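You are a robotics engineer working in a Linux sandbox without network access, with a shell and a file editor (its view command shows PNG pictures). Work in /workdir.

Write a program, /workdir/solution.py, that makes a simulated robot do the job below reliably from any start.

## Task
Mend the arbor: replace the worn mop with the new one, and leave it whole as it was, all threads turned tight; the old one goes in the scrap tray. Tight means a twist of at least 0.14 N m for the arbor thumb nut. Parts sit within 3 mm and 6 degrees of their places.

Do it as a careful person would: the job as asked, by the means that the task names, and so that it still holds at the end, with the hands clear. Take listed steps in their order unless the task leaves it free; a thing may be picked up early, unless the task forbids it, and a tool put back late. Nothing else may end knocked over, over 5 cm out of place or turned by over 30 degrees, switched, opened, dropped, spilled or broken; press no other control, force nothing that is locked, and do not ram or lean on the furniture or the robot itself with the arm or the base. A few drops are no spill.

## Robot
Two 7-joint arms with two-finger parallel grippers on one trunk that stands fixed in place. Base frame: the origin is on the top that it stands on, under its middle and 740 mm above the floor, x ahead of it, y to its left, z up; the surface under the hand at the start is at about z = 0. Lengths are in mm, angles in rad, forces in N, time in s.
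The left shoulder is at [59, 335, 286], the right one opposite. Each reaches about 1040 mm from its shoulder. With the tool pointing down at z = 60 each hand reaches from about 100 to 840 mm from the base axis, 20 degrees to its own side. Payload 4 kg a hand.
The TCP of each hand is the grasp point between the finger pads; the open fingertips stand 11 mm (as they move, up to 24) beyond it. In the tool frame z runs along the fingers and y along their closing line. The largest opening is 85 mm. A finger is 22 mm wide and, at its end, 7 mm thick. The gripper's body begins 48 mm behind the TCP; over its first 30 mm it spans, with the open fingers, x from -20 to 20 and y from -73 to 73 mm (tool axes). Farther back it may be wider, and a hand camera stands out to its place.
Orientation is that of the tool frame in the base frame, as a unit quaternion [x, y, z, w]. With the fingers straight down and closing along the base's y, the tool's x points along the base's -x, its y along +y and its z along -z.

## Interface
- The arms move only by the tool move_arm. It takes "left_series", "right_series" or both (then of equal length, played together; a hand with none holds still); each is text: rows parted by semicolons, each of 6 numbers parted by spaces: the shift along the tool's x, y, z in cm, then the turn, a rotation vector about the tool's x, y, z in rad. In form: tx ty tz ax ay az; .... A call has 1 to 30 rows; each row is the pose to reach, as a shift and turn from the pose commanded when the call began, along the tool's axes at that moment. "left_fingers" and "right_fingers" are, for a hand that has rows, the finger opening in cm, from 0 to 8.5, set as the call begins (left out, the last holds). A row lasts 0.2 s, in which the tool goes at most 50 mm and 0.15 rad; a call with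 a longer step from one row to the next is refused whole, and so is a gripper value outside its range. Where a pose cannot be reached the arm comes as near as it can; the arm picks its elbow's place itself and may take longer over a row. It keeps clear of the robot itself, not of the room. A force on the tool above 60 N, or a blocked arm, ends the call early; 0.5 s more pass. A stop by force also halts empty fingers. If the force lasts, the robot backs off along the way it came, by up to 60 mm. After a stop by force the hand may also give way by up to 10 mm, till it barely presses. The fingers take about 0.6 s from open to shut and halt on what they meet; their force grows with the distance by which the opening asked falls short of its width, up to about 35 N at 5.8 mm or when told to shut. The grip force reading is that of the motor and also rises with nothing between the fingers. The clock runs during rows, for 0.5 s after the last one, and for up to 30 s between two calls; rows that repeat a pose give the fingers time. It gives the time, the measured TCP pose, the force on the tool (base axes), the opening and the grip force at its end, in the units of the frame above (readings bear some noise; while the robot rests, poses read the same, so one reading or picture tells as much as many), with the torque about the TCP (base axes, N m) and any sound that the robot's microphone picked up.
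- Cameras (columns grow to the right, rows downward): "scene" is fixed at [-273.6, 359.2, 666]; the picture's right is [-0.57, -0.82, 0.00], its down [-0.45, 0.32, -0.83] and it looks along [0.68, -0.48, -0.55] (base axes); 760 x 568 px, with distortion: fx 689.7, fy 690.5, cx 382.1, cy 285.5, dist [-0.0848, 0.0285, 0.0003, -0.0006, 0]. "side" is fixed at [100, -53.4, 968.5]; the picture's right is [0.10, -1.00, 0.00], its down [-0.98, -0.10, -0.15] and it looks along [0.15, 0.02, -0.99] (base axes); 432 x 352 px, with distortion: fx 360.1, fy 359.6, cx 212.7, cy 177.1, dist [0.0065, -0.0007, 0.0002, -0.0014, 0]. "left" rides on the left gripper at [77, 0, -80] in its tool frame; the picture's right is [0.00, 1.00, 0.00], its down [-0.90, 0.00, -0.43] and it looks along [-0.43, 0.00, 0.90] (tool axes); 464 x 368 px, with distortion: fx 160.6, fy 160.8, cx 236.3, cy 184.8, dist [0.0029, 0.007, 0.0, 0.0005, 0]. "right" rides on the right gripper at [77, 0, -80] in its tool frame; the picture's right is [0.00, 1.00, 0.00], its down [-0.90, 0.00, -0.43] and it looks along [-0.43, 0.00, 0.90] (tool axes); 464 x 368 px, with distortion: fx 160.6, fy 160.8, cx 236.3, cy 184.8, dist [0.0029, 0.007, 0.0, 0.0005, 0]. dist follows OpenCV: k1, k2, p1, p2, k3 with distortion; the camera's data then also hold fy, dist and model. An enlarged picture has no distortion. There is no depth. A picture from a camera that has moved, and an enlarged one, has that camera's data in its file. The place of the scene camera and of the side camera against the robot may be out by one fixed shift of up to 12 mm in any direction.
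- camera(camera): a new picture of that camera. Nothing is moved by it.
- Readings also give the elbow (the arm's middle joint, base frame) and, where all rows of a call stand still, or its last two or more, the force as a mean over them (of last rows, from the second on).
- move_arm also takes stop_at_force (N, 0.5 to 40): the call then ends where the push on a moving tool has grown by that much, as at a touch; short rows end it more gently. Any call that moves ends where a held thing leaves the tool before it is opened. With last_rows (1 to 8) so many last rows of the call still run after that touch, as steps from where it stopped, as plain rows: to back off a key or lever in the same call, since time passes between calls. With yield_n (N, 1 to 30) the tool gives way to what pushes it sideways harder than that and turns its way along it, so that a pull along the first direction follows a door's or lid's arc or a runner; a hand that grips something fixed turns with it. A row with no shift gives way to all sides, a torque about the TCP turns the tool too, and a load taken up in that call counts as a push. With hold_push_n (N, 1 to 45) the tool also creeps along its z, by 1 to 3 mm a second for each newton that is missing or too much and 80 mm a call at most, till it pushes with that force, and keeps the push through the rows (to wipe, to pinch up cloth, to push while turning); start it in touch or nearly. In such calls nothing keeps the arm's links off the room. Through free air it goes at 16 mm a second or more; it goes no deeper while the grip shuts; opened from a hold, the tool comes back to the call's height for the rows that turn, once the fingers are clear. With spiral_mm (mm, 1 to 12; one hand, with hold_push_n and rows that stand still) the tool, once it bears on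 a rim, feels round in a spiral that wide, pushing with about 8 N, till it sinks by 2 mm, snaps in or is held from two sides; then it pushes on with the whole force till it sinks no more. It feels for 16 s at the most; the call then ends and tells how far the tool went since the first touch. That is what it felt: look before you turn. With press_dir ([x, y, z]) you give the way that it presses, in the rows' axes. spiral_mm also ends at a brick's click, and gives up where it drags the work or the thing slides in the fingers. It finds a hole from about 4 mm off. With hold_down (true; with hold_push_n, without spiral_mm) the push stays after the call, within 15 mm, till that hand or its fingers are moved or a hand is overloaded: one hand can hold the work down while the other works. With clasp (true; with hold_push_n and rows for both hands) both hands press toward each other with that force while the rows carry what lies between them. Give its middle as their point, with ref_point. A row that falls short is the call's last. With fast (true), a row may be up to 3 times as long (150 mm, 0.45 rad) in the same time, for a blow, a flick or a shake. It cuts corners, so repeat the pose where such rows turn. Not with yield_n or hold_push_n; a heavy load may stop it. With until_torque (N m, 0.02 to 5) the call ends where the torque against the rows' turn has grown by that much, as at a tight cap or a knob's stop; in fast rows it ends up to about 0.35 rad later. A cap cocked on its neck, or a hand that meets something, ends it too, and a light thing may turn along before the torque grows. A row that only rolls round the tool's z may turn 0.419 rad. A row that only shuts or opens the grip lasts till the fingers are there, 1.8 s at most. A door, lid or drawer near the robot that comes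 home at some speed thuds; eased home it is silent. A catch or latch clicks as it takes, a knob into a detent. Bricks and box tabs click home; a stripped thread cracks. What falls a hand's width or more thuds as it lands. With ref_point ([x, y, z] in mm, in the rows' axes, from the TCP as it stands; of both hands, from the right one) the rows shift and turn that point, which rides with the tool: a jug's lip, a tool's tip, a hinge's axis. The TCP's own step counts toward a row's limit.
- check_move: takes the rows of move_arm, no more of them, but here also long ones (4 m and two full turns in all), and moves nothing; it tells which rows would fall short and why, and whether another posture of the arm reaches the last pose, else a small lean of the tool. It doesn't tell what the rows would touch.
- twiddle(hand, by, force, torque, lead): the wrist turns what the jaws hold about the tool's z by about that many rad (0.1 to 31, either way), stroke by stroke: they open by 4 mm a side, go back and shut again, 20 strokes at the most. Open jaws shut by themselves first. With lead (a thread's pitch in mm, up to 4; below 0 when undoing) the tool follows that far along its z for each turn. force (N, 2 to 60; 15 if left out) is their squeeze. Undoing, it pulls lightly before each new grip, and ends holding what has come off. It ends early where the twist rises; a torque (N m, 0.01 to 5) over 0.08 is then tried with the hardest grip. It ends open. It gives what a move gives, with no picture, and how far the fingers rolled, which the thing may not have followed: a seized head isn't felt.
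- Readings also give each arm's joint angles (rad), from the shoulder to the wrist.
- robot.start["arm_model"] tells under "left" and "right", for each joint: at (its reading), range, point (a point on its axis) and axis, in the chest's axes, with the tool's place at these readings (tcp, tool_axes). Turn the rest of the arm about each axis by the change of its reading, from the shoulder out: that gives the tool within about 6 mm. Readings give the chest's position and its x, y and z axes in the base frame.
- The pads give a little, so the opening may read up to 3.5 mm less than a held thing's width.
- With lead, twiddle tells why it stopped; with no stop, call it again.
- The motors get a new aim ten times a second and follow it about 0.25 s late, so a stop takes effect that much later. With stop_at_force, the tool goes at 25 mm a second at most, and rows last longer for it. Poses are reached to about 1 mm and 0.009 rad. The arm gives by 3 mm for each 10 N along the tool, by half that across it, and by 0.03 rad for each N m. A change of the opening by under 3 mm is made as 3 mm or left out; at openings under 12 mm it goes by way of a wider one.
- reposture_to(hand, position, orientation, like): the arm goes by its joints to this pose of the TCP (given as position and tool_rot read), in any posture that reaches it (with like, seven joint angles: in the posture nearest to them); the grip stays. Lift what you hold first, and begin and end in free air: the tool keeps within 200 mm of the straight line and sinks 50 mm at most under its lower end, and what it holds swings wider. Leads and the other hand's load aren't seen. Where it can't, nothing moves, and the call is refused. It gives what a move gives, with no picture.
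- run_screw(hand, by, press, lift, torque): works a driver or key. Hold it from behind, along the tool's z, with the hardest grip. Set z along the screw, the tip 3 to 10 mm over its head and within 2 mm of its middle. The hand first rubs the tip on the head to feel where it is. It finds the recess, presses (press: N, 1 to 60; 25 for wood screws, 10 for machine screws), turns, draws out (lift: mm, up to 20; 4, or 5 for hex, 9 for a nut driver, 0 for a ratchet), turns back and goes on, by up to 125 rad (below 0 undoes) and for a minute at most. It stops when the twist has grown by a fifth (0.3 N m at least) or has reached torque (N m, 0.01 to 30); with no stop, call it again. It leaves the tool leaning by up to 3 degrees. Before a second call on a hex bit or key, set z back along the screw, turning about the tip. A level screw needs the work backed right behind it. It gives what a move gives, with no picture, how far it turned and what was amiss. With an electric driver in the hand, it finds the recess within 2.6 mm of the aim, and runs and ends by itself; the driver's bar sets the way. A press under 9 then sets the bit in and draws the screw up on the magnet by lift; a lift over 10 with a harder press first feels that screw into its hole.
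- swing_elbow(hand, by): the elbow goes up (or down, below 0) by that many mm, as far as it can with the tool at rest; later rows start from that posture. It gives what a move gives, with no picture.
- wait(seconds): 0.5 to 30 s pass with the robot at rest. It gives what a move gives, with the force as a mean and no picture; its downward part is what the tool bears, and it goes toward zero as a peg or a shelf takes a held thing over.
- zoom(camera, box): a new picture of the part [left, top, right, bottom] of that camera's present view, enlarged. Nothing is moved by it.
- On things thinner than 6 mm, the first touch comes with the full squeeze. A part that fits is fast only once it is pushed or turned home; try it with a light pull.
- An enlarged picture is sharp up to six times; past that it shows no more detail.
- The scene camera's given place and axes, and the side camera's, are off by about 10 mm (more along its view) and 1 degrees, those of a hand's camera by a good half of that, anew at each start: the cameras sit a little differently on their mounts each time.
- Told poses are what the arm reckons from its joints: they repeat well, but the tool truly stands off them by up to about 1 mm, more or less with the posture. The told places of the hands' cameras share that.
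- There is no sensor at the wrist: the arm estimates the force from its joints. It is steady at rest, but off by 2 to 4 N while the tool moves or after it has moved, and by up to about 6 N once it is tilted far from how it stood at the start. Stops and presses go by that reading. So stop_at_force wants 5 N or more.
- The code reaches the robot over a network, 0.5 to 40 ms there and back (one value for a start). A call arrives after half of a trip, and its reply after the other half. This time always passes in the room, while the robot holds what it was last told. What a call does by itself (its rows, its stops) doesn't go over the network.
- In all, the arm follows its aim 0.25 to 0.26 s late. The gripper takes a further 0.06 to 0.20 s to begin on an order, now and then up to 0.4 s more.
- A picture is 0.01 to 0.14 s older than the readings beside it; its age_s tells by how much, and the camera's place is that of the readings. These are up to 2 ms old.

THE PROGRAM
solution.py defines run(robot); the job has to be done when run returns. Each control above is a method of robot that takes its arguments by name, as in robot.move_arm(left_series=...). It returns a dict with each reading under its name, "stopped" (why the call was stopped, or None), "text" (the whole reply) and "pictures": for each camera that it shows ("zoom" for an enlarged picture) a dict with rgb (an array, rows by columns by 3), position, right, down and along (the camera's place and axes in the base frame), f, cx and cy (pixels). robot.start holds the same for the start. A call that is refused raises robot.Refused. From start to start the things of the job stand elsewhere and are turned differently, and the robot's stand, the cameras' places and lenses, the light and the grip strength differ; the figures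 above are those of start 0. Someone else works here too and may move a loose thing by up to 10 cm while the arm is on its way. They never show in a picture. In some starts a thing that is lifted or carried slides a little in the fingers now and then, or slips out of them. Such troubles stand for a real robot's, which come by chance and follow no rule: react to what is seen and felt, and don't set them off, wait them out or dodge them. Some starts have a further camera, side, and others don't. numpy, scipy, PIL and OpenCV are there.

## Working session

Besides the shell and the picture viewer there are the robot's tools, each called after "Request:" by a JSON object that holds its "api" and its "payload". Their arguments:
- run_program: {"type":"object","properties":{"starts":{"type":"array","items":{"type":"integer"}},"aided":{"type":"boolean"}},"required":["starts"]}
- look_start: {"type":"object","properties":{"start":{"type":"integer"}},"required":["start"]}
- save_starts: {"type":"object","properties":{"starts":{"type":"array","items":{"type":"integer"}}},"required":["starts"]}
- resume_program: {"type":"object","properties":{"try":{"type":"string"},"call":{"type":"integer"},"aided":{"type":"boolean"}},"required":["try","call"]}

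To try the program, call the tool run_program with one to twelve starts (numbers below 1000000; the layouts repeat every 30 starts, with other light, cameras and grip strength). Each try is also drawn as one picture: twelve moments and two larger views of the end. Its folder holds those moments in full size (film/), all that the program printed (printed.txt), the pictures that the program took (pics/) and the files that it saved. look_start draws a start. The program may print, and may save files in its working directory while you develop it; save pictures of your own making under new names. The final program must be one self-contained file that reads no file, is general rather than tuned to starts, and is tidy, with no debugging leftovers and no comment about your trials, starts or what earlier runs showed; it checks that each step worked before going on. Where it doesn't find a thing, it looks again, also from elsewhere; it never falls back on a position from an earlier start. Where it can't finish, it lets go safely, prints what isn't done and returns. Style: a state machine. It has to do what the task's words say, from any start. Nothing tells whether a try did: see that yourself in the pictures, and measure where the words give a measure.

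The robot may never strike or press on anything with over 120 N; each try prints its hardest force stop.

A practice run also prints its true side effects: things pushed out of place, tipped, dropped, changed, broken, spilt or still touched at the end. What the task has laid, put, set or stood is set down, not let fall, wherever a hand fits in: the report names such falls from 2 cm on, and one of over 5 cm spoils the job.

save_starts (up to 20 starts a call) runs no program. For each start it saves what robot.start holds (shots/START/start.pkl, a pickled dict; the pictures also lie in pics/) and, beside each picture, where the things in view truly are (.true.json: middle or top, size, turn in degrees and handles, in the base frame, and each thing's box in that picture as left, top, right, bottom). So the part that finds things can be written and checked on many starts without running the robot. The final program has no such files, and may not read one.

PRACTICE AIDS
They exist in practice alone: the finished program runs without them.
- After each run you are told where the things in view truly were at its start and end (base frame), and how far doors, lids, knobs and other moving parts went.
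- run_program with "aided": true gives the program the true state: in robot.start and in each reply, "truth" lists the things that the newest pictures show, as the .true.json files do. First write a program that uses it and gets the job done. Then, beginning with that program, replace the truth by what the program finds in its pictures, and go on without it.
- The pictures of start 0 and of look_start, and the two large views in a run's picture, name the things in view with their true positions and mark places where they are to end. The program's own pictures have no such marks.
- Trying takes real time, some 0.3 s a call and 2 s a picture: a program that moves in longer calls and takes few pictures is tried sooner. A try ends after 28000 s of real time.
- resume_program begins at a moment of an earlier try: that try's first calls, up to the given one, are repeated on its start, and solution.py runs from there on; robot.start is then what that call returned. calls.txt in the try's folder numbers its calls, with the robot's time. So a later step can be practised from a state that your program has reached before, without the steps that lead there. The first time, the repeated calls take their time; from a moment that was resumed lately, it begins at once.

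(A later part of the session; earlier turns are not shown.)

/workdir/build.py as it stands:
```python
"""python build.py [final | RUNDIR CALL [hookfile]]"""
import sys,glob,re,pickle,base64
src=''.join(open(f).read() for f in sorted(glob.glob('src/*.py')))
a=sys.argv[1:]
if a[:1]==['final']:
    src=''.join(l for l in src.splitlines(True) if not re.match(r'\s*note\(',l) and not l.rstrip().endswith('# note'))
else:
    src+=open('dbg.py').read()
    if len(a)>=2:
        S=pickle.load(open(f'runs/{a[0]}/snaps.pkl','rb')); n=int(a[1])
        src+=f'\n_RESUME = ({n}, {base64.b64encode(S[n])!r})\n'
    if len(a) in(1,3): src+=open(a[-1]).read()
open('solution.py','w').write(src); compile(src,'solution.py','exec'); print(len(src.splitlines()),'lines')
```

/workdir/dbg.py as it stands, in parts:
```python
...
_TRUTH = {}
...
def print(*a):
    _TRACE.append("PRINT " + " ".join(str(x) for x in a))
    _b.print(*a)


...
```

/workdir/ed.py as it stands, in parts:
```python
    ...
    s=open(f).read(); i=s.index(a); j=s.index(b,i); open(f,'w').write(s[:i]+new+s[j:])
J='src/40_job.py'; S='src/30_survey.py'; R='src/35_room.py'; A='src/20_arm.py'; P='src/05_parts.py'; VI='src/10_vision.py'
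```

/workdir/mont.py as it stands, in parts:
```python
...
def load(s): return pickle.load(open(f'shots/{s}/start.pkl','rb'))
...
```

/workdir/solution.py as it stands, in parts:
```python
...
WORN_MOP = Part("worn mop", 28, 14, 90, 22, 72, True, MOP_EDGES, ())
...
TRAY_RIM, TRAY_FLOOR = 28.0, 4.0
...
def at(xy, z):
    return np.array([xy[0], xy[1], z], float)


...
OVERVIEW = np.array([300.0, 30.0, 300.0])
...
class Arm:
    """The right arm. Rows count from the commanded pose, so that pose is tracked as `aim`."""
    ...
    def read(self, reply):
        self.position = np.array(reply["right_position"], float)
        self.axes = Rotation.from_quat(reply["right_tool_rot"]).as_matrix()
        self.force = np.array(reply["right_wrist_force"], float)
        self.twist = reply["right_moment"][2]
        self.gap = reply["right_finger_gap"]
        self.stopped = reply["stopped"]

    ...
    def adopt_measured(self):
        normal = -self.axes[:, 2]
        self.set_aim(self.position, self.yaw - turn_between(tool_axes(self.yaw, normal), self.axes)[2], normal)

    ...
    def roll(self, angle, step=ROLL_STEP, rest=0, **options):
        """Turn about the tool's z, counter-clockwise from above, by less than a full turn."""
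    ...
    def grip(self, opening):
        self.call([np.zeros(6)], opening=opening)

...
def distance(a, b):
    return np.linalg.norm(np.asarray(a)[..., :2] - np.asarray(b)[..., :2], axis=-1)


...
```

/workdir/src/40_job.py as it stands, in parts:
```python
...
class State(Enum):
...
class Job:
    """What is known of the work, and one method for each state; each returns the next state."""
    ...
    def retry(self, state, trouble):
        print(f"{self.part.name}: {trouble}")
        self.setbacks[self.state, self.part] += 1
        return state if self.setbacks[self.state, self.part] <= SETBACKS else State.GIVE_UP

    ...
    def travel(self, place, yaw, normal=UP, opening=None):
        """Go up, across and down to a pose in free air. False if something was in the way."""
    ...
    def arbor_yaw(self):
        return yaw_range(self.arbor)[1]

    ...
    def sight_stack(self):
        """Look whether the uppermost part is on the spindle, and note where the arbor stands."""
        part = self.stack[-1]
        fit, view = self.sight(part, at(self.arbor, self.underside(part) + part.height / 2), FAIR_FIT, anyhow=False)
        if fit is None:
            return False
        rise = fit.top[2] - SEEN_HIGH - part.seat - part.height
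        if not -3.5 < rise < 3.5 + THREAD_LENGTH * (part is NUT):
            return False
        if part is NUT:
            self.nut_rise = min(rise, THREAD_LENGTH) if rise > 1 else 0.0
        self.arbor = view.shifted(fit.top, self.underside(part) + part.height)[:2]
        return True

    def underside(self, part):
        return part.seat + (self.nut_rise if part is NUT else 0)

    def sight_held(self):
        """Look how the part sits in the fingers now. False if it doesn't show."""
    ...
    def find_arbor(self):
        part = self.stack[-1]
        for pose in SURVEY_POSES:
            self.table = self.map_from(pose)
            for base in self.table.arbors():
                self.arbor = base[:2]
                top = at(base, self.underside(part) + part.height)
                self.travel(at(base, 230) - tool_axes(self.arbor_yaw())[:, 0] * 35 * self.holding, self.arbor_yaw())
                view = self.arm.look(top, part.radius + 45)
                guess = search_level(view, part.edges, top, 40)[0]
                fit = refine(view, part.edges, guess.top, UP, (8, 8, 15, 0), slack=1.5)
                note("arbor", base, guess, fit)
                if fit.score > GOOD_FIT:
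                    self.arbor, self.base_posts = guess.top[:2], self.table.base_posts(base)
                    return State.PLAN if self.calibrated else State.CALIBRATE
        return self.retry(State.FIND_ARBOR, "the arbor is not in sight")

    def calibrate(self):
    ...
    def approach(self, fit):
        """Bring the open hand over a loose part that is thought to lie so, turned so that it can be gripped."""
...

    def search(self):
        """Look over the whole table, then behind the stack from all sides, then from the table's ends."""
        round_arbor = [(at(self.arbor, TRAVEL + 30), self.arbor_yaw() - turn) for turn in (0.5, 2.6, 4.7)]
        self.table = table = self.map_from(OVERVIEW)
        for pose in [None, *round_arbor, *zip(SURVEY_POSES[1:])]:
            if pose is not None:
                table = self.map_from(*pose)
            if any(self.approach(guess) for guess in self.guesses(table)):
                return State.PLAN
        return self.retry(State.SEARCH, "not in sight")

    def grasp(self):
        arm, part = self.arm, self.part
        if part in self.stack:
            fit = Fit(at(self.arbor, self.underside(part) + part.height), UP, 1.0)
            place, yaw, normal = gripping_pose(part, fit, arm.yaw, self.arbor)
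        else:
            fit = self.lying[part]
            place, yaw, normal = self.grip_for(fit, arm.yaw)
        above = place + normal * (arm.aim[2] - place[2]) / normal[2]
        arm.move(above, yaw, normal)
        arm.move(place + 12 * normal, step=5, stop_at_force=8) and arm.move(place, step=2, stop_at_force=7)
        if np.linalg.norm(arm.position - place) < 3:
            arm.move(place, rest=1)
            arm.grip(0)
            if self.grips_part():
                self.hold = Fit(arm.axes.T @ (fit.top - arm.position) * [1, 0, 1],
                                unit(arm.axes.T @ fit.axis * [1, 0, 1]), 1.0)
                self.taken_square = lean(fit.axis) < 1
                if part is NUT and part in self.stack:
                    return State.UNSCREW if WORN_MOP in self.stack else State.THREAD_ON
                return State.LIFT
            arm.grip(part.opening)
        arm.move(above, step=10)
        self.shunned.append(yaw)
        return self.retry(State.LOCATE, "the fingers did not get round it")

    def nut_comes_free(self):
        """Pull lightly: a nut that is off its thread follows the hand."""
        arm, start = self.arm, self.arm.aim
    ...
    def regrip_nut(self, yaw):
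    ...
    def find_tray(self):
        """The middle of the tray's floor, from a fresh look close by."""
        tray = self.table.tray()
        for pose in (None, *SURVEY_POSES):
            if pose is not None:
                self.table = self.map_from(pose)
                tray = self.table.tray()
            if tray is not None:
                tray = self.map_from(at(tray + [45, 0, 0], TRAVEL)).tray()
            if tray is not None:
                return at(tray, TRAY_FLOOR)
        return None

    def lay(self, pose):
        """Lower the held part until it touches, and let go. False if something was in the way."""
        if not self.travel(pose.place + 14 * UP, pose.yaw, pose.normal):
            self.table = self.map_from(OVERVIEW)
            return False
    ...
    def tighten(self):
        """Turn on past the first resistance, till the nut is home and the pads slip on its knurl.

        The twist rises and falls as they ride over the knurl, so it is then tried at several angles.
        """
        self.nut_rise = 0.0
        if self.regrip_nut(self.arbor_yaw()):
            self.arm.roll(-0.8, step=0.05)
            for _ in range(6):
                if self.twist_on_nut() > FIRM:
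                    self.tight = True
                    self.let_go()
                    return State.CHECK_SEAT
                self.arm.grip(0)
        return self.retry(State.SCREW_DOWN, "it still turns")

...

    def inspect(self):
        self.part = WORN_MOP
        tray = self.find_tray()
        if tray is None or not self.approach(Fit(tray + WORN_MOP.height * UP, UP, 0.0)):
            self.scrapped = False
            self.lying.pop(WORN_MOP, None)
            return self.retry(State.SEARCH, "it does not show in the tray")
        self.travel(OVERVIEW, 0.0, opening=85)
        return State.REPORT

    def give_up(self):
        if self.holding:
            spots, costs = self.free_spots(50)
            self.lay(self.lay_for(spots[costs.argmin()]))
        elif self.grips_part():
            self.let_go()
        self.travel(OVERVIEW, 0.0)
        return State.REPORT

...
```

View /workdir/pics/m427.png

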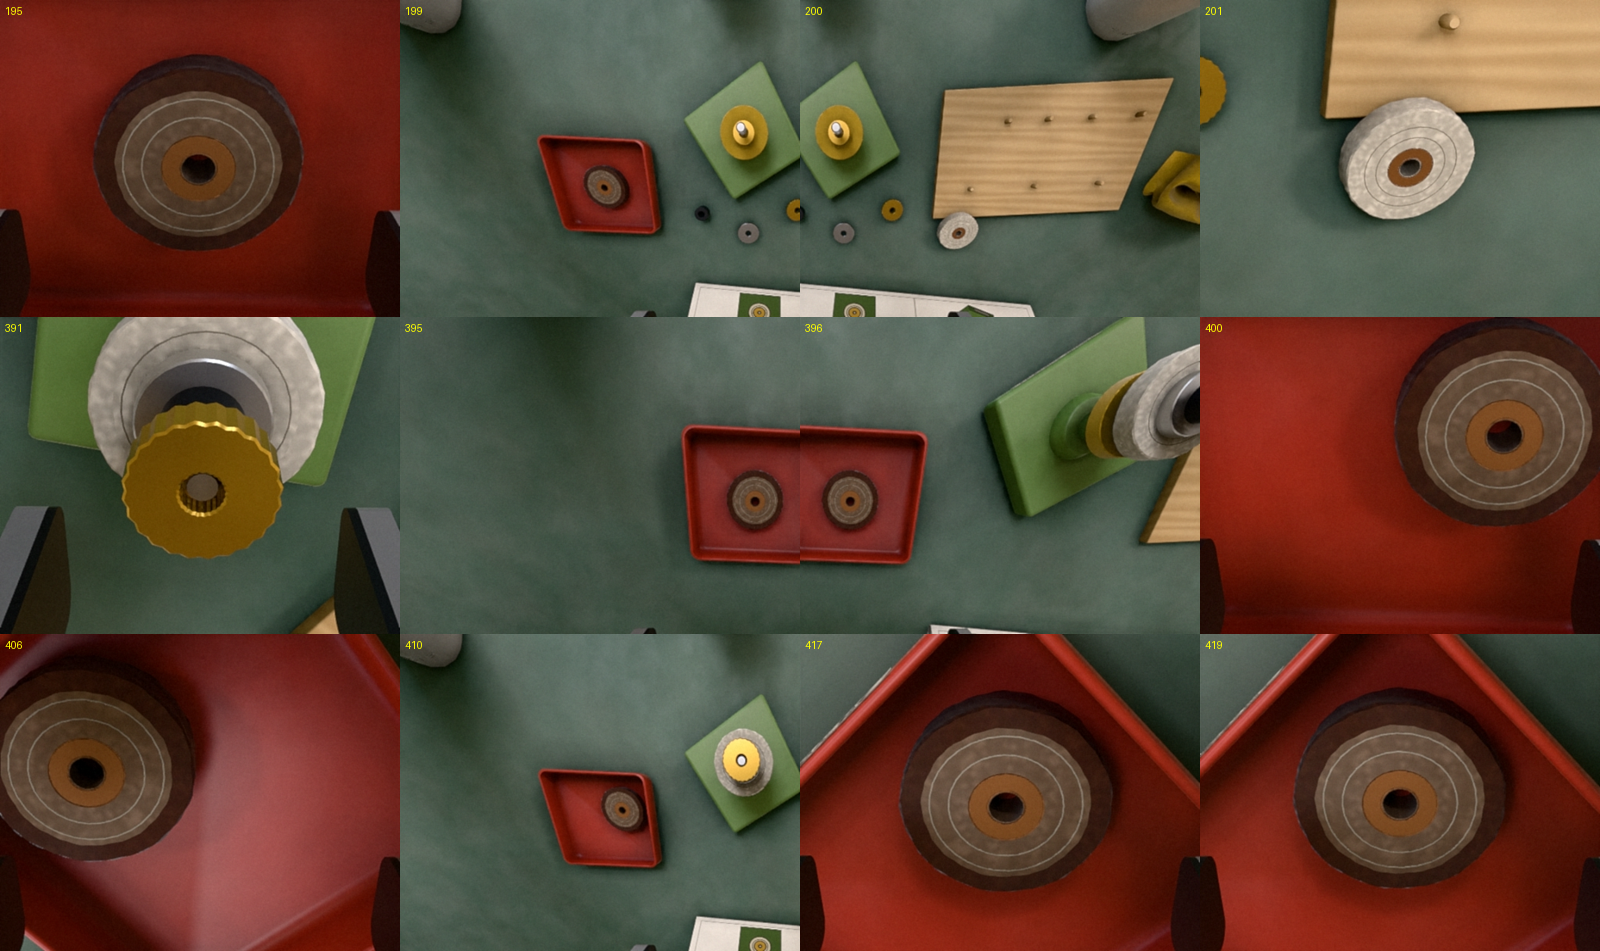

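```bash
cd /workdir && grep -n "self.lying" solution.py | cut -c1-140; grep -n "^TRAY\|^LEVELS" solution.py; for r in 426 431; do grep -n zoom runs/044_start$r/calls.txt | tail -5 | tr '\n' ' '; echo; done
python - <<'E'
import json,glob
for f in sorted(glob.glob('shots/*/pics/*.true.json'))[:1]+sorted(glob.glob('shots/*/*.true.json'))[:1]:
    for t in json.load(open(f)):
        if isinstance(t,dict) and 'tray' in t.get('name',''): print(f,t)
E
cat > x3.py <<'E'

def nut_of(r):
    return [t["yaw"] for n in ("arbor thumb nut", "polishing arbor") for t in r.get("truth") or [] if t["name"] == n]

class Tap:
    def __init__(self, robot): self.r = robot; self.last = robot.start
    def move_arm(self, **k):
        self.last = self.r.move_arm(**k); return self.last

def run(robot):
    tap = Tap(robot)
    arm = Arm.__new__(Arm); arm.robot = tap; arm.load = None
    arm.read(robot.start)
    arm.yaw = math.atan2(-arm.axes[1, 0], -arm.axes[0, 0]); arm.adopt_measured()
    arm.grip(44); arm.roll(0.0, rest=1); print("open", arm.position, arm.twist, nut_of(tap.last))
    arm.grip(0); print("grip", tap.last["right_finger_force"], arm.gap)
    out = []
    for i in range(24):
        arm.roll(-0.04, rest=2); out.append(arm.twist)
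    print(out, nut_of(tap.last))
    arm.grip(44); arm.roll(0.0, rest=1); print("open", arm.twist, nut_of(tap.last))
E
python build.py final >/dev/null && cat x3.py >> solution.py
```

```text
807:        self.lying = {}                             # loose parts, as last seen
874:        return [(*fit.top[:2], part.radius, fit.top[2]) for part, fit in self.lying.items() if part is not self.part]
1031:        if part not in self.lying:
1033:        if not self.approach(self.lying.pop(part)):
1055:                self.lying[part] = fit
1095:            fit = self.lying[part]
1172:            del self.lying[part]
1182:        for part, fit in self.lying.items():
1222:        self.lying[part] = fit
1244:        self.lying[part] = Fit(spots[i] + resting_height(part, axis) * UP + part.height / 2 * axis, axis, 0.0)
1350:        self.lying.pop(part, None)
1366:            self.lying.pop(WORN_MOP, None)
52:TRAY_RIM, TRAY_FLOOR = 28.0, 4.0
53:LEVELS = (0.0, 10.0, BASE_HEIGHT)                   # the table, the peg board and the arbor's base
285:285 472.1 s zoom 344:344 619.7 s zoom 348:348 623.1 s zoom 349:349 623.2 s zoom 353:353 630.9 s zoom 
266:266 437.0 s zoom 352:352 613.1 s zoom 356:356 616.6 s zoom 357:357 616.6 s zoom 361:361 624.4 s zoom 
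```

Request:
{"api": "resume_program", "payload": {"try": "044_start426", "call": 339, "aided": true}}

```text
start 426: the program ran to its end; ended at 646 s after 29 calls; force stops 0; side effects: none; picture: runs/045_start426/film.png
truly, at the start (base frame, mm): polishing arbor middle [246.0, -4.0, 70.0], turned -94.0 degrees; felt wheel middle [246.0, -4.0, 72.0], turned -94.0 degrees; new mop middle [335.0, 182.0, 12.0], turned 96.0 degrees; arbor flange middle [246.0, -4.0, 108.0], turned -94.0 degrees; arbor collar middle [246.0, -4.0, 120.0], turned -94.0 degrees; arbor thumb nut middle [246.0, -4.0, 136.0], turned -94.0 degrees; worn mop middle [246.0, -4.0, 97.0], turned -94.0 degrees; scrap top [265.0, -163.0, 4.0], turned -87.0 degrees; arbor leaflet middle [572.0, -88.0, 133.0], turned -90.0 degrees; scrap tray middle [265.0, -163.0, 14.0], turned -87.0 degrees; mop peg board middle [232.0, 233.0, 10.0], turned -89.0 degrees
truly, at the end (base frame, mm): polishing arbor middle [246.0, -4.0, 70.0], turned -94.0 degrees; felt wheel middle [246.0, -4.0, 72.0], turned -94.0 degrees; new mop middle [247.0, -4.0, 97.0], turned 132.0 degrees; arbor flange middle [247.0, -3.0, 108.0], turned -98.0 degrees; arbor collar middle [246.0, -4.0, 120.0], turned -94.0 degrees; arbor thumb nut middle [246.0, -4.0, 136.0], turned 25.0 degrees; worn mop middle [266.0, -163.0, 11.0], turned -134.0 degrees; scrap top [265.0, -163.0, 4.0], turned -87.0 degrees; scrap tray middle [265.0, -163.0, 14.0], turned -87.0 degrees; mop peg board middle [232.0, 233.0, 10.0], turned -89.0 degrees; duster middle [268.0, 499.0, 23.0], its own corners [[304.0, 523.0, 1.0], [247.0, 582.0, 1.0], [290.0, 588.0, 28.0], [219.0, 419.0, 1.0]], 18% lying open; arbor leaflet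 middle [572.0, -88.0, 133.0], turned -90.0 degrees
open [244.6  -3.7 151.8] 0.06 [25.0, -94.0]
grip 36.7 29.6
[0.37, 0.33, 0.28, 0.19, 0.18, 0.19, 0.05, -0.13, 0.06, 0.21, 0.42, 0.56, 0.45, 0.43, 0.41, 0.36, 0.27, 0.36, 0.21, 0.06, 0.05, 0.22, 0.32, 0.32] [25.0, -94.0]
open -0.15 [25.0, -94.0]
```

Request:
{"api": "resume_program", "payload": {"try": "044_start431", "call": 347, "aided": true}}

```text
start 431: the program ran to its end; ended at 642 s after 29 calls; force stops 0; side effects: none; picture: runs/046_start431/film.png
truly, at the start (base frame, mm): polishing arbor middle [316.0, -27.0, 70.0], turned -79.0 degrees; felt wheel middle [316.0, -27.0, 72.0], turned -79.0 degrees; new mop middle [301.0, 250.0, 17.0], turned -124.0 degrees; arbor flange middle [316.0, -27.0, 108.0], turned -79.0 degrees; arbor collar middle [316.0, -27.0, 120.0], turned -79.0 degrees; arbor thumb nut middle [316.0, -27.0, 136.0], turned -79.0 degrees; worn mop middle [316.0, -27.0, 97.0], turned -79.0 degrees; scrap top [262.0, -248.0, 4.0], turned -95.0 degrees; arbor leaflet middle [517.0, -126.0, 133.0], turned -96.0 degrees; mop peg board middle [229.0, 238.0, 10.0], turned -81.0 degrees; scrap tray middle [262.0, -248.0, 14.0], turned -95.0 degrees
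truly, at the end (base frame, mm): polishing arbor middle [316.0, -27.0, 70.0], turned -79.0 degrees; felt wheel middle [316.0, -27.0, 72.0], turned -79.0 degrees; new mop middle [316.0, -26.0, 97.0], turned -99.0 degrees; arbor flange middle [316.0, -27.0, 108.0], turned -83.0 degrees; arbor collar middle [316.0, -27.0, 120.0], turned -80.0 degrees; arbor thumb nut middle [316.0, -27.0, 136.0], turned 41.0 degrees; worn mop middle [263.0, -248.0, 11.0], turned -106.0 degrees; scrap top [262.0, -248.0, 4.0], turned -95.0 degrees; arbor leaflet middle [517.0, -126.0, 133.0], turned -96.0 degrees; scrap tray middle [262.0, -248.0, 14.0], turned -95.0 degrees; duster middle [268.0, 500.0, 23.0], its own corners [[304.0, 523.0, 1.0], [247.0, 582.0, 1.0], [290.0, 588.0, 28.0], [219.0, 419.0, 1.0]], 18% lying open; mop peg board middle [229.0, 238.0, 10.0], turned -81.0 degrees
open [315.5 -27.1 154.4] 0.02 [41.0, -79.0]
grip 36.4 29.2
[0.58, 0.58, 0.56, 0.39, 0.35, 0.42, 0.45, 0.24, 0.24, 0.08, 0.2, 0.46, 0.52, 0.53, 0.51, 0.43, 0.47, 0.46, 0.44, 0.36, 0.2, 0.25, 0.23, 0.33] [41.0, -79.0]
open 0.14 [41.0, -79.0]
```

```bash
cd /workdir && cp final_v2.py solution.py && python - <<'E'
import json,glob
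f=sorted(glob.glob('shots/**/*side.true.json',recursive=True))[0]
d=json.load(open(f))
print([t for t in (d if isinstance(d,list) else d.get('things',d)) if 'scrap' in str(t)])
E
```

```text
[{'name': 'scrap', 'top': [319.0, -165.0, 4.0], 'size': [124.0, 114.0], 'yaw': -95.0}, {'name': 'scrap tray', 'centre': [319.0, -165.0, 14.0], 'size': [130.0, 120.0, 28.0], 'yaw': -95.0, 'tilt': 0, 'foot_top_z': [0.0, 28.0], 'box': [231, 127, 284, 178]}]
```

```bash
cd /workdir && python - <<'E'
p='src/40_job.py'
s=open(p).read()
def sub(old,new):
    global s
    assert s.count(old)==1,(s.count(old),old)
    s=s.replace(old,new)
a=s.index('    def search(self):'); b=s.index('    def grasp(self):')
print(s[a:b])
sub('    def search(self):\n','    def look_all_over(self):\n')
sub('''                return State.PLAN
        return self.retry(State.SEARCH, "not in sight")
''','''                return True
        return False

    def search(self):
        return State.PLAN if self.look_all_over() else self.retry(State.SEARCH, "not in sight")
''')
sub('''        self.shunned.append(yaw)
''','''        self.shunned.append(yaw)
        if part is WORN_MOP and len(self.shunned) > 1 and self.lies_in_tray(fit):
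            self.scrapped = True                    # in a corner of the tray, where it may stay
            return State.PLAN
''')
sub('''                return at(tray, TRAY_FLOOR)
        return None
''','''                return at(tray, TRAY_FLOOR)
        return None

    def lies_in_tray(self, fit):
        tray = self.find_tray()
        return tray is not None and distance(tray, fit.top) < 65 and abs(fit.axis[2]) > 0.98
''')
a=s.index('    def inspect(self):'); b=s.index('    def give_up(self):')
print(s[a:b])
s=s[:a]+'''    def inspect(self):
        self.part, self.shunned, self.pegs = WORN_MOP, [], []
        found = self.approach(self.lying.pop(WORN_MOP)) or self.look_all_over()
        self.scrapped = found and self.lies_in_tray(self.lying[WORN_MOP])
        if not self.scrapped:
            return self.retry(State.PLAN, "it does not show in the tray")
        self.travel(OVERVIEW, 0.0, opening=85)
        return State.REPORT

'''+s[b:]
open(p,'w').write(s)
E
cat > hook_tray.py <<'E'

_seen = {"inspect": 0}
_inspect, _grips = Job.inspect, Job.grips_part
def _odd_inspect(self):
    _seen["inspect"] += 1
    if _seen["inspect"] == 1:
        fit = self.lying[WORN_MOP]
        self.lying[WORN_MOP] = fit._replace(top=fit.top + [25, 30, 0])
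        state = _inspect(self)
        print("HOOK first inspect ->", state, self.scrapped)
        self.scrapped = False
        return State.PLAN
    if _seen["inspect"] == 2:
        print("HOOK second inspect; now as if it lay outside")
        real = Job.lies_in_tray
        Job.lies_in_tray = lambda self, fit: False
        state = _inspect(self)
        Job.lies_in_tray = real
        return state
    return _inspect(self)
Job.inspect = _odd_inspect
Job.grips_part = lambda self: _grips(self) and not (self.part is WORN_MOP and _seen["inspect"] == 1)
E
python build.py final && cp solution.py final_v3.py && python build.py hook_tray.py
```

```text
    def search(self):
        """Look over the whole table, then behind the stack from all sides, then from the table's ends."""
        round_arbor = [(at(self.arbor, TRAVEL + 30), self.arbor_yaw() - turn) for turn in (0.5, 2.6, 4.7)]
        self.table = table = self.map_from(OVERVIEW)
        for pose in [None, *round_arbor, *zip(SURVEY_POSES[1:])]:
            if pose is not None:
                table = self.map_from(*pose)
            if any(self.approach(guess) for guess in self.guesses(table)):
                return State.PLAN
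        return self.retry(State.SEARCH, "not in sight")


    def inspect(self):
        self.part = WORN_MOP
        tray = self.find_tray()
        if tray is None or not self.approach(Fit(tray + WORN_MOP.height * UP, UP, 0.0)):
            self.scrapped = False
            self.lying.pop(WORN_MOP, None)
            return self.retry(State.SEARCH, "it does not show in the tray")
        self.travel(OVERVIEW, 0.0, opening=85)
        return State.REPORT


1406 lines
1603 lines
```

Request:
{"api": "run_program", "payload": {"starts": [427,422], "aided": true}}

```text
start 427: the program ran to its end; ended at 836 s after 469 calls; force stops 0; side effects: none; picture: runs/047_start427/film.png
truly, at the start (base frame, mm): polishing arbor middle [208.0, 18.0, 70.0], turned -58.0 degrees; felt wheel middle [208.0, 18.0, 72.0], turned -58.0 degrees; new mop middle [330.0, 189.0, 13.0], turned 138.0 degrees; arbor flange middle [208.0, 18.0, 108.0], turned -58.0 degrees; arbor collar middle [208.0, 18.0, 120.0], turned -58.0 degrees; arbor thumb nut middle [208.0, 18.0, 136.0], turned -58.0 degrees; worn mop middle [208.0, 18.0, 97.0], turned -58.0 degrees; scrap top [270.0, -175.0, 4.0], turned -92.0 degrees; arbor leaflet middle [541.0, 129.0, 133.0], turned -96.0 degrees; scrap tray middle [270.0, -175.0, 14.0], turned -92.0 degrees; mop peg board middle [227.0, 282.0, 10.0], turned -87.0 degrees
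truly, at the end (base frame, mm): polishing arbor middle [208.0, 18.0, 70.0], turned -58.0 degrees; felt wheel middle [208.0, 18.0, 72.0], turned -58.0 degrees; new mop middle [208.0, 18.0, 97.0], turned 178.0 degrees; arbor flange middle [208.0, 18.0, 108.0], turned -115.0 degrees; arbor collar middle [208.0, 18.0, 120.0], turned -59.0 degrees; arbor thumb nut middle [208.0, 18.0, 136.0], turned -25.0 degrees; worn mop middle [286.0, -202.0, 11.0], turned -101.0 degrees; scrap top [271.0, -175.0, 4.0], turned -92.0 degrees; duster middle [268.0, 550.0, 23.0], its own corners [[304.0, 573.0, 1.0], [247.0, 632.0, 1.0], [290.0, 638.0, 28.0], [219.0, 469.0, 1.0]], 18% lying open; arbor leaflet middle [541.0, 129.0, 133.0], turned -96.0 degrees; scrap tray middle [271.0, -175.0, 14.0], turned -92.0 degrees; mop peg board middle [227.0, 282.0, 10.0], turned -87.0 degrees
thumb nut: it slipped out onto the spindle
flange: it slipped out
new mop: it leaned when it was gripped
HOOK first inspect -> State.REPORT True
worn mop: the fingers did not get round it
worn mop: not where it was
HOOK second inspect; now as if it lay outside
worn mop: it does not show in the tray
worn mop: the fingers did not get round it
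The arbor is mended and the worn mop lies in the scrap tray.

start 422: the program ran to its end; ended at 791 s after 437 calls; force stops 0; side effects: none; picture: runs/047_start422/film.png
truly, at the start (base frame, mm): polishing arbor middle [199.0, -67.0, 70.0], turned -73.0 degrees; felt wheel middle [199.0, -67.0, 72.0], turned -73.0 degrees; new mop middle [349.0, 147.0, 16.0], turned 134.0 degrees; arbor flange middle [199.0, -67.0, 108.0], turned -73.0 degrees; arbor collar middle [199.0, -67.0, 120.0], turned -73.0 degrees; arbor thumb nut middle [199.0, -67.0, 136.0], turned -73.0 degrees; worn mop middle [199.0, -67.0, 97.0], turned -73.0 degrees; scrap top [316.0, -221.0, 4.0], turned -89.0 degrees; arbor leaflet middle [598.0, -41.0, 133.0], turned -86.0 degrees; mop peg board middle [266.0, 163.0, 10.0], turned -89.0 degrees; stamping block middle [650.0, -570.0, 15.0], turned -82.0 degrees; scrap tray middle [316.0, -221.0, 14.0], turned -89.0 degrees; duster middle [318.0, 450.0, 23.0], its own corners [[354.0, 473.0, 1.0], [297.0, 532.0, 1.0], [340.0, 538.0, 28.0], [269.0, 369.0, 1.0]], 18% lying open
truly, at the end (base frame, mm): polishing arbor middle [198.0, -67.0, 70.0], turned -79.0 degrees; felt wheel middle [198.0, -67.0, 72.0], turned -78.0 degrees; new mop middle [198.0, -66.0, 97.0], turned 167.0 degrees; arbor flange middle [198.0, -67.0, 108.0], turned -74.0 degrees; arbor collar middle [198.0, -66.0, 120.0], turned -79.0 degrees; arbor thumb nut middle [198.0, -67.0, 136.0], turned 35.0 degrees; worn mop middle [317.0, -221.0, 11.0], turned -110.0 degrees; scrap top [316.0, -221.0, 4.0], turned -89.0 degrees; mop peg board middle [266.0, 163.0, 10.0], turned -89.0 degrees; duster middle [318.0, 450.0, 23.0], its own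 corners [[354.0, 473.0, 1.0], [297.0, 532.0, 1.0], [340.0, 538.0, 28.0], [269.0, 369.0, 1.0]], 18% lying open; arbor leaflet middle [598.0, -41.0, 133.0], turned -86.0 degrees; scrap tray middle [316.0, -221.0, 14.0], turned -89.0 degrees
flange: it slipped out onto the spindle
new mop: it leaned when it was gripped
HOOK first inspect -> State.REPORT True
worn mop: the fingers did not get round it
HOOK second inspect; now as if it lay outside
worn mop: it does not show in the tray
The arbor is mended and the worn mop lies in the scrap tray.
```

```bash
cd /workdir && cp final_v3.py solution.py && grep -n "MOVED polishing" -B1 -A1 runs/047_start422/trace.txt | cut -c1-260; sed -n '/STATE TIGHTEN/,/STATE CHECK_SEAT/p' runs/047_start422/trace.txt | sed -E 's/ j7.*j3 \S+//' | cut -c1-200; echo; grep -c "MOVED polishing" runs/04[37]*/trace.txt
```

```text
500-  #339 t638.5 roll  [198.2, -67.4, 152.8] yaw -7.1 lean 0.4 F [1.0, -3.4, -6.8] Mz 0.43 gap 29.1 35.7 j7 1.651 E [164, -280, 691] j3 -0.684   [('nut', [199.0, -67.0, 136.0], 41.0, 0)]
501:MOVED polishing arbor [199.0, -67.0, 70.0] -73.0 -> [198.0, -67.0, 70.0] -79.0
502-  #340 t640.2 roll  [197.8, -67.2, 152.8] yaw -15.7 lean 0.3 F [-2.8, -1.2, -7.6] Mz 0.27 gap 29.7 35.7 j7 1.515 E [160, -278, 691] j3 -0.649   [('nut', [198.0, -67.0, 136.0], 35.0, 0)]
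STATE TIGHTEN thumb nut after 334
  #335 t626.1 grip {'right_fingers': 4.4} [197.8, -66.9, 155.2] yaw 136.1 lean 0.3 F [0.6, -1.9, 0.1] Mz -0.13 gap 44.0 0.2   [('nut', [199.0, -67.0, 136.0], 41.0, 0)]
  #336 t631.5 roll  [197.3, -67.6, 155.0] yaw 37.9 lean 0.1 F [-1.4, -3.2, 0.1] Mz -0.08 gap 44.0 0.1   [('nut', [199.0, -67.0, 136.0], 41.0, 0)]
  #337 t632.4 move  [197.7, -67.1, 155.0] yaw 37.7 lean 0.2 F [-0.7, -2.6, 0.3] Mz -0.1 gap 44.0 0.0   [('nut', [199.0, -67.0, 136.0], 41.0, 0)]
  #338 t634.0 grip {'right_fingers': 0.0} [198.1, -67.6, 154.0] yaw 37.7 lean 0.2 F [-0.3, -5.5, 1.0] Mz -0.09 gap 30.0 35.3   [('nut', [199.0, -67.0, 136.0], 41.0, 0)]
  #339 t638.5 roll  [198.2, -67.4, 152.8] yaw -7.1 lean 0.4 F [1.0, -3.4, -6.8] Mz 0.43 gap 29.1 35.7   [('nut', [199.0, -67.0, 136.0], 41.0, 0)]
MOVED polishing arbor [199.0, -67.0, 70.0] -73.0 -> [198.0, -67.0, 70.0] -79.0
  #340 t640.2 roll  [197.8, -67.2, 152.8] yaw -15.7 lean 0.3 F [-2.8, -1.2, -7.6] Mz 0.27 gap 29.7 35.7   [('nut', [198.0, -67.0, 136.0], 35.0, 0)]
  #341 t643.0 grip {'right_fingers': 4.4} [198.1, -67.4, 150.3] yaw -16.8 lean 0.3 F [-0.9, -1.4, -0.1] Mz 0.04 gap 44.5 0.2   [('col', [198.0, -66.0, 120.0], -79.0, 0), ('nut', [198.0, -67.0, 136.0],
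  #342 t643.9 roll  [198.1, -67.3, 150.6] yaw -16.8 lean 0.3 F [-0.8, -1.3, -0.1] Mz 0.04 gap 44.5 0.2   [('col', [198.0, -66.0, 120.0], -79.0, 0), ('nut', [198.0, -67.0, 136.0], 35.0, 0)]
    NOTE twist 0.23 0.00
  #343 t644.6 grip {'right_fingers': 4.4} [198.1, -67.3, 150.5] yaw -16.8 lean 0.3 F [-0.8, -1.4, -0.1] Mz 0.05 gap 44.5 0.2   [('col', [198.0, -66.0, 120.0], -79.0, 0), ('nut', [198.0, -67.0, 136.0],
  #344 t646.0 move  [198.3, -66.9, 194.9] yaw -16.8 lean 0.3 F [-0.8, -1.1, -1.1] Mz -0.24 gap 44.5 0.1   
STATE CHECK_SEAT thumb nut after 344

runs/043_start105/trace.txt:0
runs/043_start118/trace.txt:0
runs/043_start406/trace.txt:0
runs/043_start413/trace.txt:0
runs/043_start418/trace.txt:0
runs/047_start422/trace.txt:1
runs/047_start427/trace.txt:0
```

```bash
cd /workdir && python - <<'E'
p='src/40_job.py'
s=open(p).read()
old="            self.arm.roll(-0.8, step=0.05)\n"
assert s.count(old)==1
s=s.replace(old,"            self.arm.roll(-0.8, step=0.04, until_torque=0.4)\n")
old='''        """Turn on past the first resistance, till the nut is home and the pads slip on its knurl.

        The twist rises and falls as they ride over the knurl, so it is then tried at several angles.
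        """
'''
assert s.count(old)==1
s=s.replace(old,'''        """Turn on past the first resistance till the nut is home, but not so hard that the arbor turns along.

        The twist rises and falls as the pads ride over the knurl, so it is then tried at several angles.
        """
''')
open(p,'w').write(s)
E
cat > hook_tight.py <<'E'

_tighten = Job.tighten
def _trial(self):
    arm = self.arm
    rel = lambda: (_TRUTH["arbor thumb nut"]["yaw"] - _TRUTH["polishing arbor"]["yaw"]) % 360
    base_yaw = self.arbor_yaw()
    twists = []
    real = Job.twist_on_nut
    def logged(self):
        twists.append(round(real(self), 2)); return twists[-1]
    Job.twist_on_nut = logged
    Job.let_go = lambda self: None
    out = []
    for k in range(9):
        if k:
            home = min(r for r in out)
            self.regrip_nut(base_yaw - 1.2)
            for _ in range(30):
                if rel() >= home + 9: break
                arm.roll(0.04, rest=1)
        before, a0 = rel(), _TRUTH["polishing arbor"]["yaw"]
        Job.arbor_yaw = lambda self, k=k: base_yaw - 0.065 * k
        del twists[:]
        state = _tighten(self)
        out.append(rel())
        print(f"k{k} nut {before:.0f} -> {rel():.0f} arbor {_TRUTH['polishing arbor']['yaw'] - a0:+.0f} rolled {self.arbor_yaw() - arm.yaw:.2f} z {arm.position[2]:.0f}", twists, state.name)
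    return State.DONE
Job.tighten = _trial
E
grep -H "STATE TIGHTEN" runs/043_start118/trace.txt runs/043_start105/trace.txt runs/047_start422/trace.txt; python build.py 047_start422 334 hook_tight.py
```

```text
runs/043_start118/trace.txt:STATE TIGHTEN thumb nut after 311
runs/043_start105/trace.txt:STATE TIGHTEN thumb nut after 355
runs/047_start422/trace.txt:STATE TIGHTEN thumb nut after 334
1611 lines
```

Request:
{"api": "resume_program", "payload": {"try": "047_start422", "call": 334, "aided": true}}

```text
start 422: the program ran to its end; ended at 804 s after 136 calls; force stops 0; side effects: none; picture: runs/048_start422/film.png
truly, at the start (base frame, mm): polishing arbor middle [199.0, -67.0, 70.0], turned -73.0 degrees; felt wheel middle [199.0, -67.0, 72.0], turned -73.0 degrees; new mop middle [349.0, 147.0, 16.0], turned 134.0 degrees; arbor flange middle [199.0, -67.0, 108.0], turned -73.0 degrees; arbor collar middle [199.0, -67.0, 120.0], turned -73.0 degrees; arbor thumb nut middle [199.0, -67.0, 136.0], turned -73.0 degrees; worn mop middle [199.0, -67.0, 97.0], turned -73.0 degrees; scrap top [316.0, -221.0, 4.0], turned -89.0 degrees; arbor leaflet middle [598.0, -41.0, 133.0], turned -86.0 degrees; mop peg board middle [266.0, 163.0, 10.0], turned -89.0 degrees; stamping block middle [650.0, -570.0, 15.0], turned -82.0 degrees; scrap tray middle [316.0, -221.0, 14.0], turned -89.0 degrees; duster middle [318.0, 450.0, 23.0], its own corners [[354.0, 473.0, 1.0], [297.0, 532.0, 1.0], [340.0, 538.0, 28.0], [269.0, 369.0, 1.0]], 18% lying open
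truly, at the end (base frame, mm): polishing arbor middle [199.0, -67.0, 70.0], turned -73.0 degrees; felt wheel middle [199.0, -67.0, 72.0], turned -73.0 degrees; new mop middle [198.0, -67.0, 97.0], turned 172.0 degrees; arbor flange middle [198.0, -67.0, 108.0], turned -68.0 degrees; arbor collar middle [198.0, -66.0, 120.0], turned -74.0 degrees; arbor thumb nut middle [199.0, -67.0, 136.0], turned 41.0 degrees; worn mop middle [317.0, -221.0, 11.0], turned -111.0 degrees; scrap top [316.0, -221.0, 4.0], turned -89.0 degrees; scrap tray middle [316.0, -221.0, 14.0], turned -89.0 degrees; mop peg board middle [266.0, 163.0, 10.0], turned -89.0 degrees; duster middle [318.0, 450.0, 23.0], its own corners [[354.0, 473.0, 1.0], [297.0, 532.0, 1.0], [340.0, 538.0, 28.0], [269.0, 369.0, 1.0]], 18% lying open; arbor leaflet middle [598.0, -41.0, 133.0], turned -86.0 degrees
k0 nut 114 -> 114 arbor +0 rolled 0.37 z 154 [0.37] CHECK_SEAT
k1 nut 123 -> 114 arbor +0 rolled 0.95 z 155 [0.22] CHECK_SEAT
k2 nut 123 -> 114 arbor +0 rolled 0.29 z 155 [0.31] CHECK_SEAT
k3 nut 123 -> 114 arbor +0 rolled 0.72 z 155 [0.32] CHECK_SEAT
k4 nut 123 -> 114 arbor +0 rolled 0.64 z 154 [0.32] CHECK_SEAT
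k5 nut 123 -> 114 arbor +0 rolled 0.58 z 155 [0.35] CHECK_SEAT
k6 nut 123 -> 114 arbor +0 rolled 0.42 z 155 [0.58] CHECK_SEAT
k7 nut 123 -> 114 arbor +0 rolled 0.44 z 155 [0.42] CHECK_SEAT
k8 nut 123 -> 114 arbor +0 rolled 0.39 z 155 [0.29] CHECK_SEAT
```

```bash
cd /workdir && python build.py 043_start118 311 hook_tight.py
```

```text
1611 lines
```

Request:
{"api": "resume_program", "payload": {"try": "043_start118", "call": 311, "aided": true}}

```text
start 118: the program ran to its end; ended at 758 s after 152 calls; force stops 0; side effects: none; picture: runs/049_start118/film.png
truly, at the start (base frame, mm): polishing arbor middle [327.0, 9.0, 70.0], turned -116.0 degrees; felt wheel middle [327.0, 9.0, 72.0], turned -116.0 degrees; new mop middle [405.0, 210.0, 7.0], turned -122.0 degrees; arbor flange middle [327.0, 9.0, 108.0], turned -116.0 degrees; arbor collar middle [327.0, 9.0, 120.0], turned -116.0 degrees; arbor thumb nut middle [327.0, 9.0, 136.0], turned -116.0 degrees; worn mop middle [327.0, 9.0, 97.0], turned -116.0 degrees; scrap top [315.0, -169.0, 4.0], turned -90.0 degrees; arbor leaflet middle [577.0, -46.0, 133.0], turned -88.0 degrees; scrap tray middle [315.0, -169.0, 14.0], turned -90.0 degrees; mop peg board middle [270.0, 270.0, 10.0], turned -77.0 degrees
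truly, at the end (base frame, mm): polishing arbor middle [327.0, 9.0, 70.0], turned -116.0 degrees; felt wheel middle [327.0, 9.0, 72.0], turned -116.0 degrees; new mop middle [327.0, 10.0, 97.0], turned -94.0 degrees; arbor flange middle [327.0, 10.0, 108.0], turned -116.0 degrees; arbor collar middle [326.0, 10.0, 120.0], turned -117.0 degrees; arbor thumb nut middle [327.0, 9.0, 136.0], turned -2.0 degrees; worn mop middle [316.0, -168.0, 11.0], turned -143.0 degrees; scrap top [315.0, -169.0, 4.0], turned -90.0 degrees; scrap tray middle [315.0, -169.0, 14.0], turned -90.0 degrees; arbor leaflet middle [577.0, -46.0, 133.0], turned -88.0 degrees; duster middle [318.0, 550.0, 23.0], its own corners [[354.0, 573.0, 1.0], [297.0, 632.0, 1.0], [340.0, 638.0, 28.0], [269.0, 469.0, 1.0]], 18% lying open; mop peg board middle [270.0, 270.0, 10.0], turned -77.0 degrees
k0 nut 120 -> 114 arbor +0 rolled 0.40 z 154 [0.34] CHECK_SEAT
k1 nut 123 -> 114 arbor +0 rolled 0.21 z 155 [0.32] CHECK_SEAT
k2 nut 123 -> 114 arbor +0 rolled 0.31 z 155 [0.31] CHECK_SEAT
k3 nut 123 -> 114 arbor +0 rolled 0.31 z 155 [0.23] CHECK_SEAT
k4 nut 123 -> 114 arbor +0 rolled 0.64 z 155 [0.18, 0.11, 0.45] CHECK_SEAT
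k5 nut 123 -> 114 arbor +0 rolled 0.62 z 155 [0.31] CHECK_SEAT
k6 nut 123 -> 114 arbor +0 rolled 0.55 z 155 [0.33] CHECK_SEAT
k7 nut 123 -> 114 arbor +0 rolled 0.48 z 155 [0.4] CHECK_SEAT
k8 nut 123 -> 114 arbor +0 rolled 0.77 z 155 [0.14, 0.21, 0.24] CHECK_SEAT
```

```bash
cd /workdir && python build.py 043_start105 355 hook_tight.py
```

```text
1611 lines
```

Request:
{"api": "resume_program", "payload": {"try": "043_start105", "call": 355, "aided": true}}

```text
start 105: the program ran to its end; ended at 787 s after 136 calls; force stops 0; side effects: none; picture: runs/050_start105/film.png
truly, at the start (base frame, mm): polishing arbor middle [178.0, -46.0, 70.0], turned -74.0 degrees; felt wheel middle [178.0, -46.0, 72.0], turned -74.0 degrees; new mop middle [361.0, 248.0, 17.0], turned 87.0 degrees; arbor flange middle [178.0, -46.0, 108.0], turned -74.0 degrees; arbor collar middle [178.0, -46.0, 120.0], turned -74.0 degrees; arbor thumb nut middle [178.0, -46.0, 136.0], turned -74.0 degrees; worn mop middle [178.0, -46.0, 97.0], turned -74.0 degrees; scrap top [313.0, -237.0, 4.0], turned -75.0 degrees; arbor leaflet middle [594.0, -45.0, 133.0], turned -94.0 degrees; scrap tray middle [313.0, -237.0, 14.0], turned -75.0 degrees; mop peg board middle [293.0, 238.0, 10.0], turned -84.0 degrees
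truly, at the end (base frame, mm): polishing arbor middle [178.0, -46.0, 70.0], turned -74.0 degrees; felt wheel middle [178.0, -46.0, 72.0], turned -74.0 degrees; new mop middle [179.0, -46.0, 97.0], turned 113.0 degrees; arbor flange middle [179.0, -46.0, 108.0], turned -74.0 degrees; arbor collar middle [178.0, -46.0, 120.0], turned -71.0 degrees; arbor thumb nut middle [178.0, -46.0, 136.0], turned 40.0 degrees; worn mop middle [315.0, -237.0, 11.0], turned -115.0 degrees; scrap top [313.0, -237.0, 4.0], turned -75.0 degrees; scrap tray middle [313.0, -237.0, 14.0], turned -75.0 degrees; duster middle [318.0, 499.0, 23.0], its own corners [[354.0, 523.0, 1.0], [297.0, 582.0, 1.0], [340.0, 588.0, 28.0], [269.0, 419.0, 1.0]], 18% lying open; mop peg board middle [293.0, 238.0, 10.0], turned -84.0 degrees; arbor leaflet middle [594.0, -45.0, 133.0], turned -94.0 degrees
k0 nut 114 -> 114 arbor +0 rolled 0.16 z 155 [0.29] CHECK_SEAT
k1 nut 123 -> 114 arbor +0 rolled 0.38 z 155 [0.58] CHECK_SEAT
k2 nut 123 -> 114 arbor +0 rolled 0.27 z 155 [0.66] CHECK_SEAT
k3 nut 123 -> 114 arbor +0 rolled 0.31 z 155 [0.56] CHECK_SEAT
k4 nut 123 -> 114 arbor +0 rolled 0.31 z 155 [0.37] CHECK_SEAT
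k5 nut 123 -> 114 arbor +0 rolled 0.32 z 154 [0.31] CHECK_SEAT
k6 nut 123 -> 114 arbor +0 rolled 0.59 z 155 [0.54] CHECK_SEAT
k7 nut 123 -> 114 arbor +0 rolled 0.53 z 155 [0.56] CHECK_SEAT
k8 nut 123 -> 114 arbor +0 rolled 0.45 z 155 [0.65] CHECK_SEAT
```

```bash
cd /workdir && python build.py final && cp solution.py final_v4.py && diff final_v1.py final_v4.py; awk 'length>120' solution.py | wc -l; grep -nE "note\(|truth|open\(|pickle" solution.py
```

```text
1406 lines
1078c1078
<     def search(self):
---
>     def look_all_over(self):
1086,1087c1086,1090
<                 return State.PLAN
<         return self.retry(State.SEARCH, "not in sight")
---
>                 return True
>         return False
> 
>     def search(self):
>         return State.PLAN if self.look_all_over() else self.retry(State.SEARCH, "not in sight")
1112a1116,1118
>         if part is WORN_MOP and len(self.shunned) > 1 and self.lies_in_tray(fit):
>             self.scrapped = True                    # in a corner of the tray, where it may stay
>             return State.PLAN
1201a1208,1211
>     def lies_in_tray(self, fit):
>         tray = self.find_tray()
>         return tray is not None and distance(tray, fit.top) < 65 and abs(fit.axis[2]) > 0.98
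> 
1333c1343,1346
<         """Try again with a fresh grip: a tight nut resists as soon as the pads have settled on its knurl."""
---
>         """Turn on past the first resistance till the nut is home, but not so hard that the arbor turns along.
> 
>         The twist rises and falls as the pads ride over the knurl, so it is then tried at several angles.
>         """
1336,1340c1349,1355
<             self.stroke_down()
<             if self.arm.yaw > self.arbor_yaw() - 0.8 and self.twist_on_nut() > FIRM:
<                 self.tight = True
<                 self.let_go()
<                 return State.CHECK_SEAT
---
>             self.arm.roll(-0.8, step=0.04, until_torque=0.4)
>             for _ in range(6):
>                 if self.twist_on_nut() > FIRM:
>                     self.tight = True
>                     self.let_go()
>                     return State.CHECK_SEAT
>                 self.arm.grip(0)
1357,1362c1372,1376
<         self.part = WORN_MOP
<         tray = self.find_tray()
<         if tray is None or not self.approach(Fit(tray + WORN_MOP.height * UP, UP, 0.0)):
<             self.scrapped = False
<             self.lying.pop(WORN_MOP, None)
<             return self.retry(State.SEARCH, "it does not show in the tray")
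---
>         self.part, self.shunned, self.pegs = WORN_MOP, [], []
>         found = self.approach(self.lying.pop(WORN_MOP)) or self.look_all_over()
>         self.scrapped = found and self.lies_in_tray(self.lying[WORN_MOP])
>         if not self.scrapped:
>             return self.retry(State.PLAN, "it does not show in the tray")
0
```

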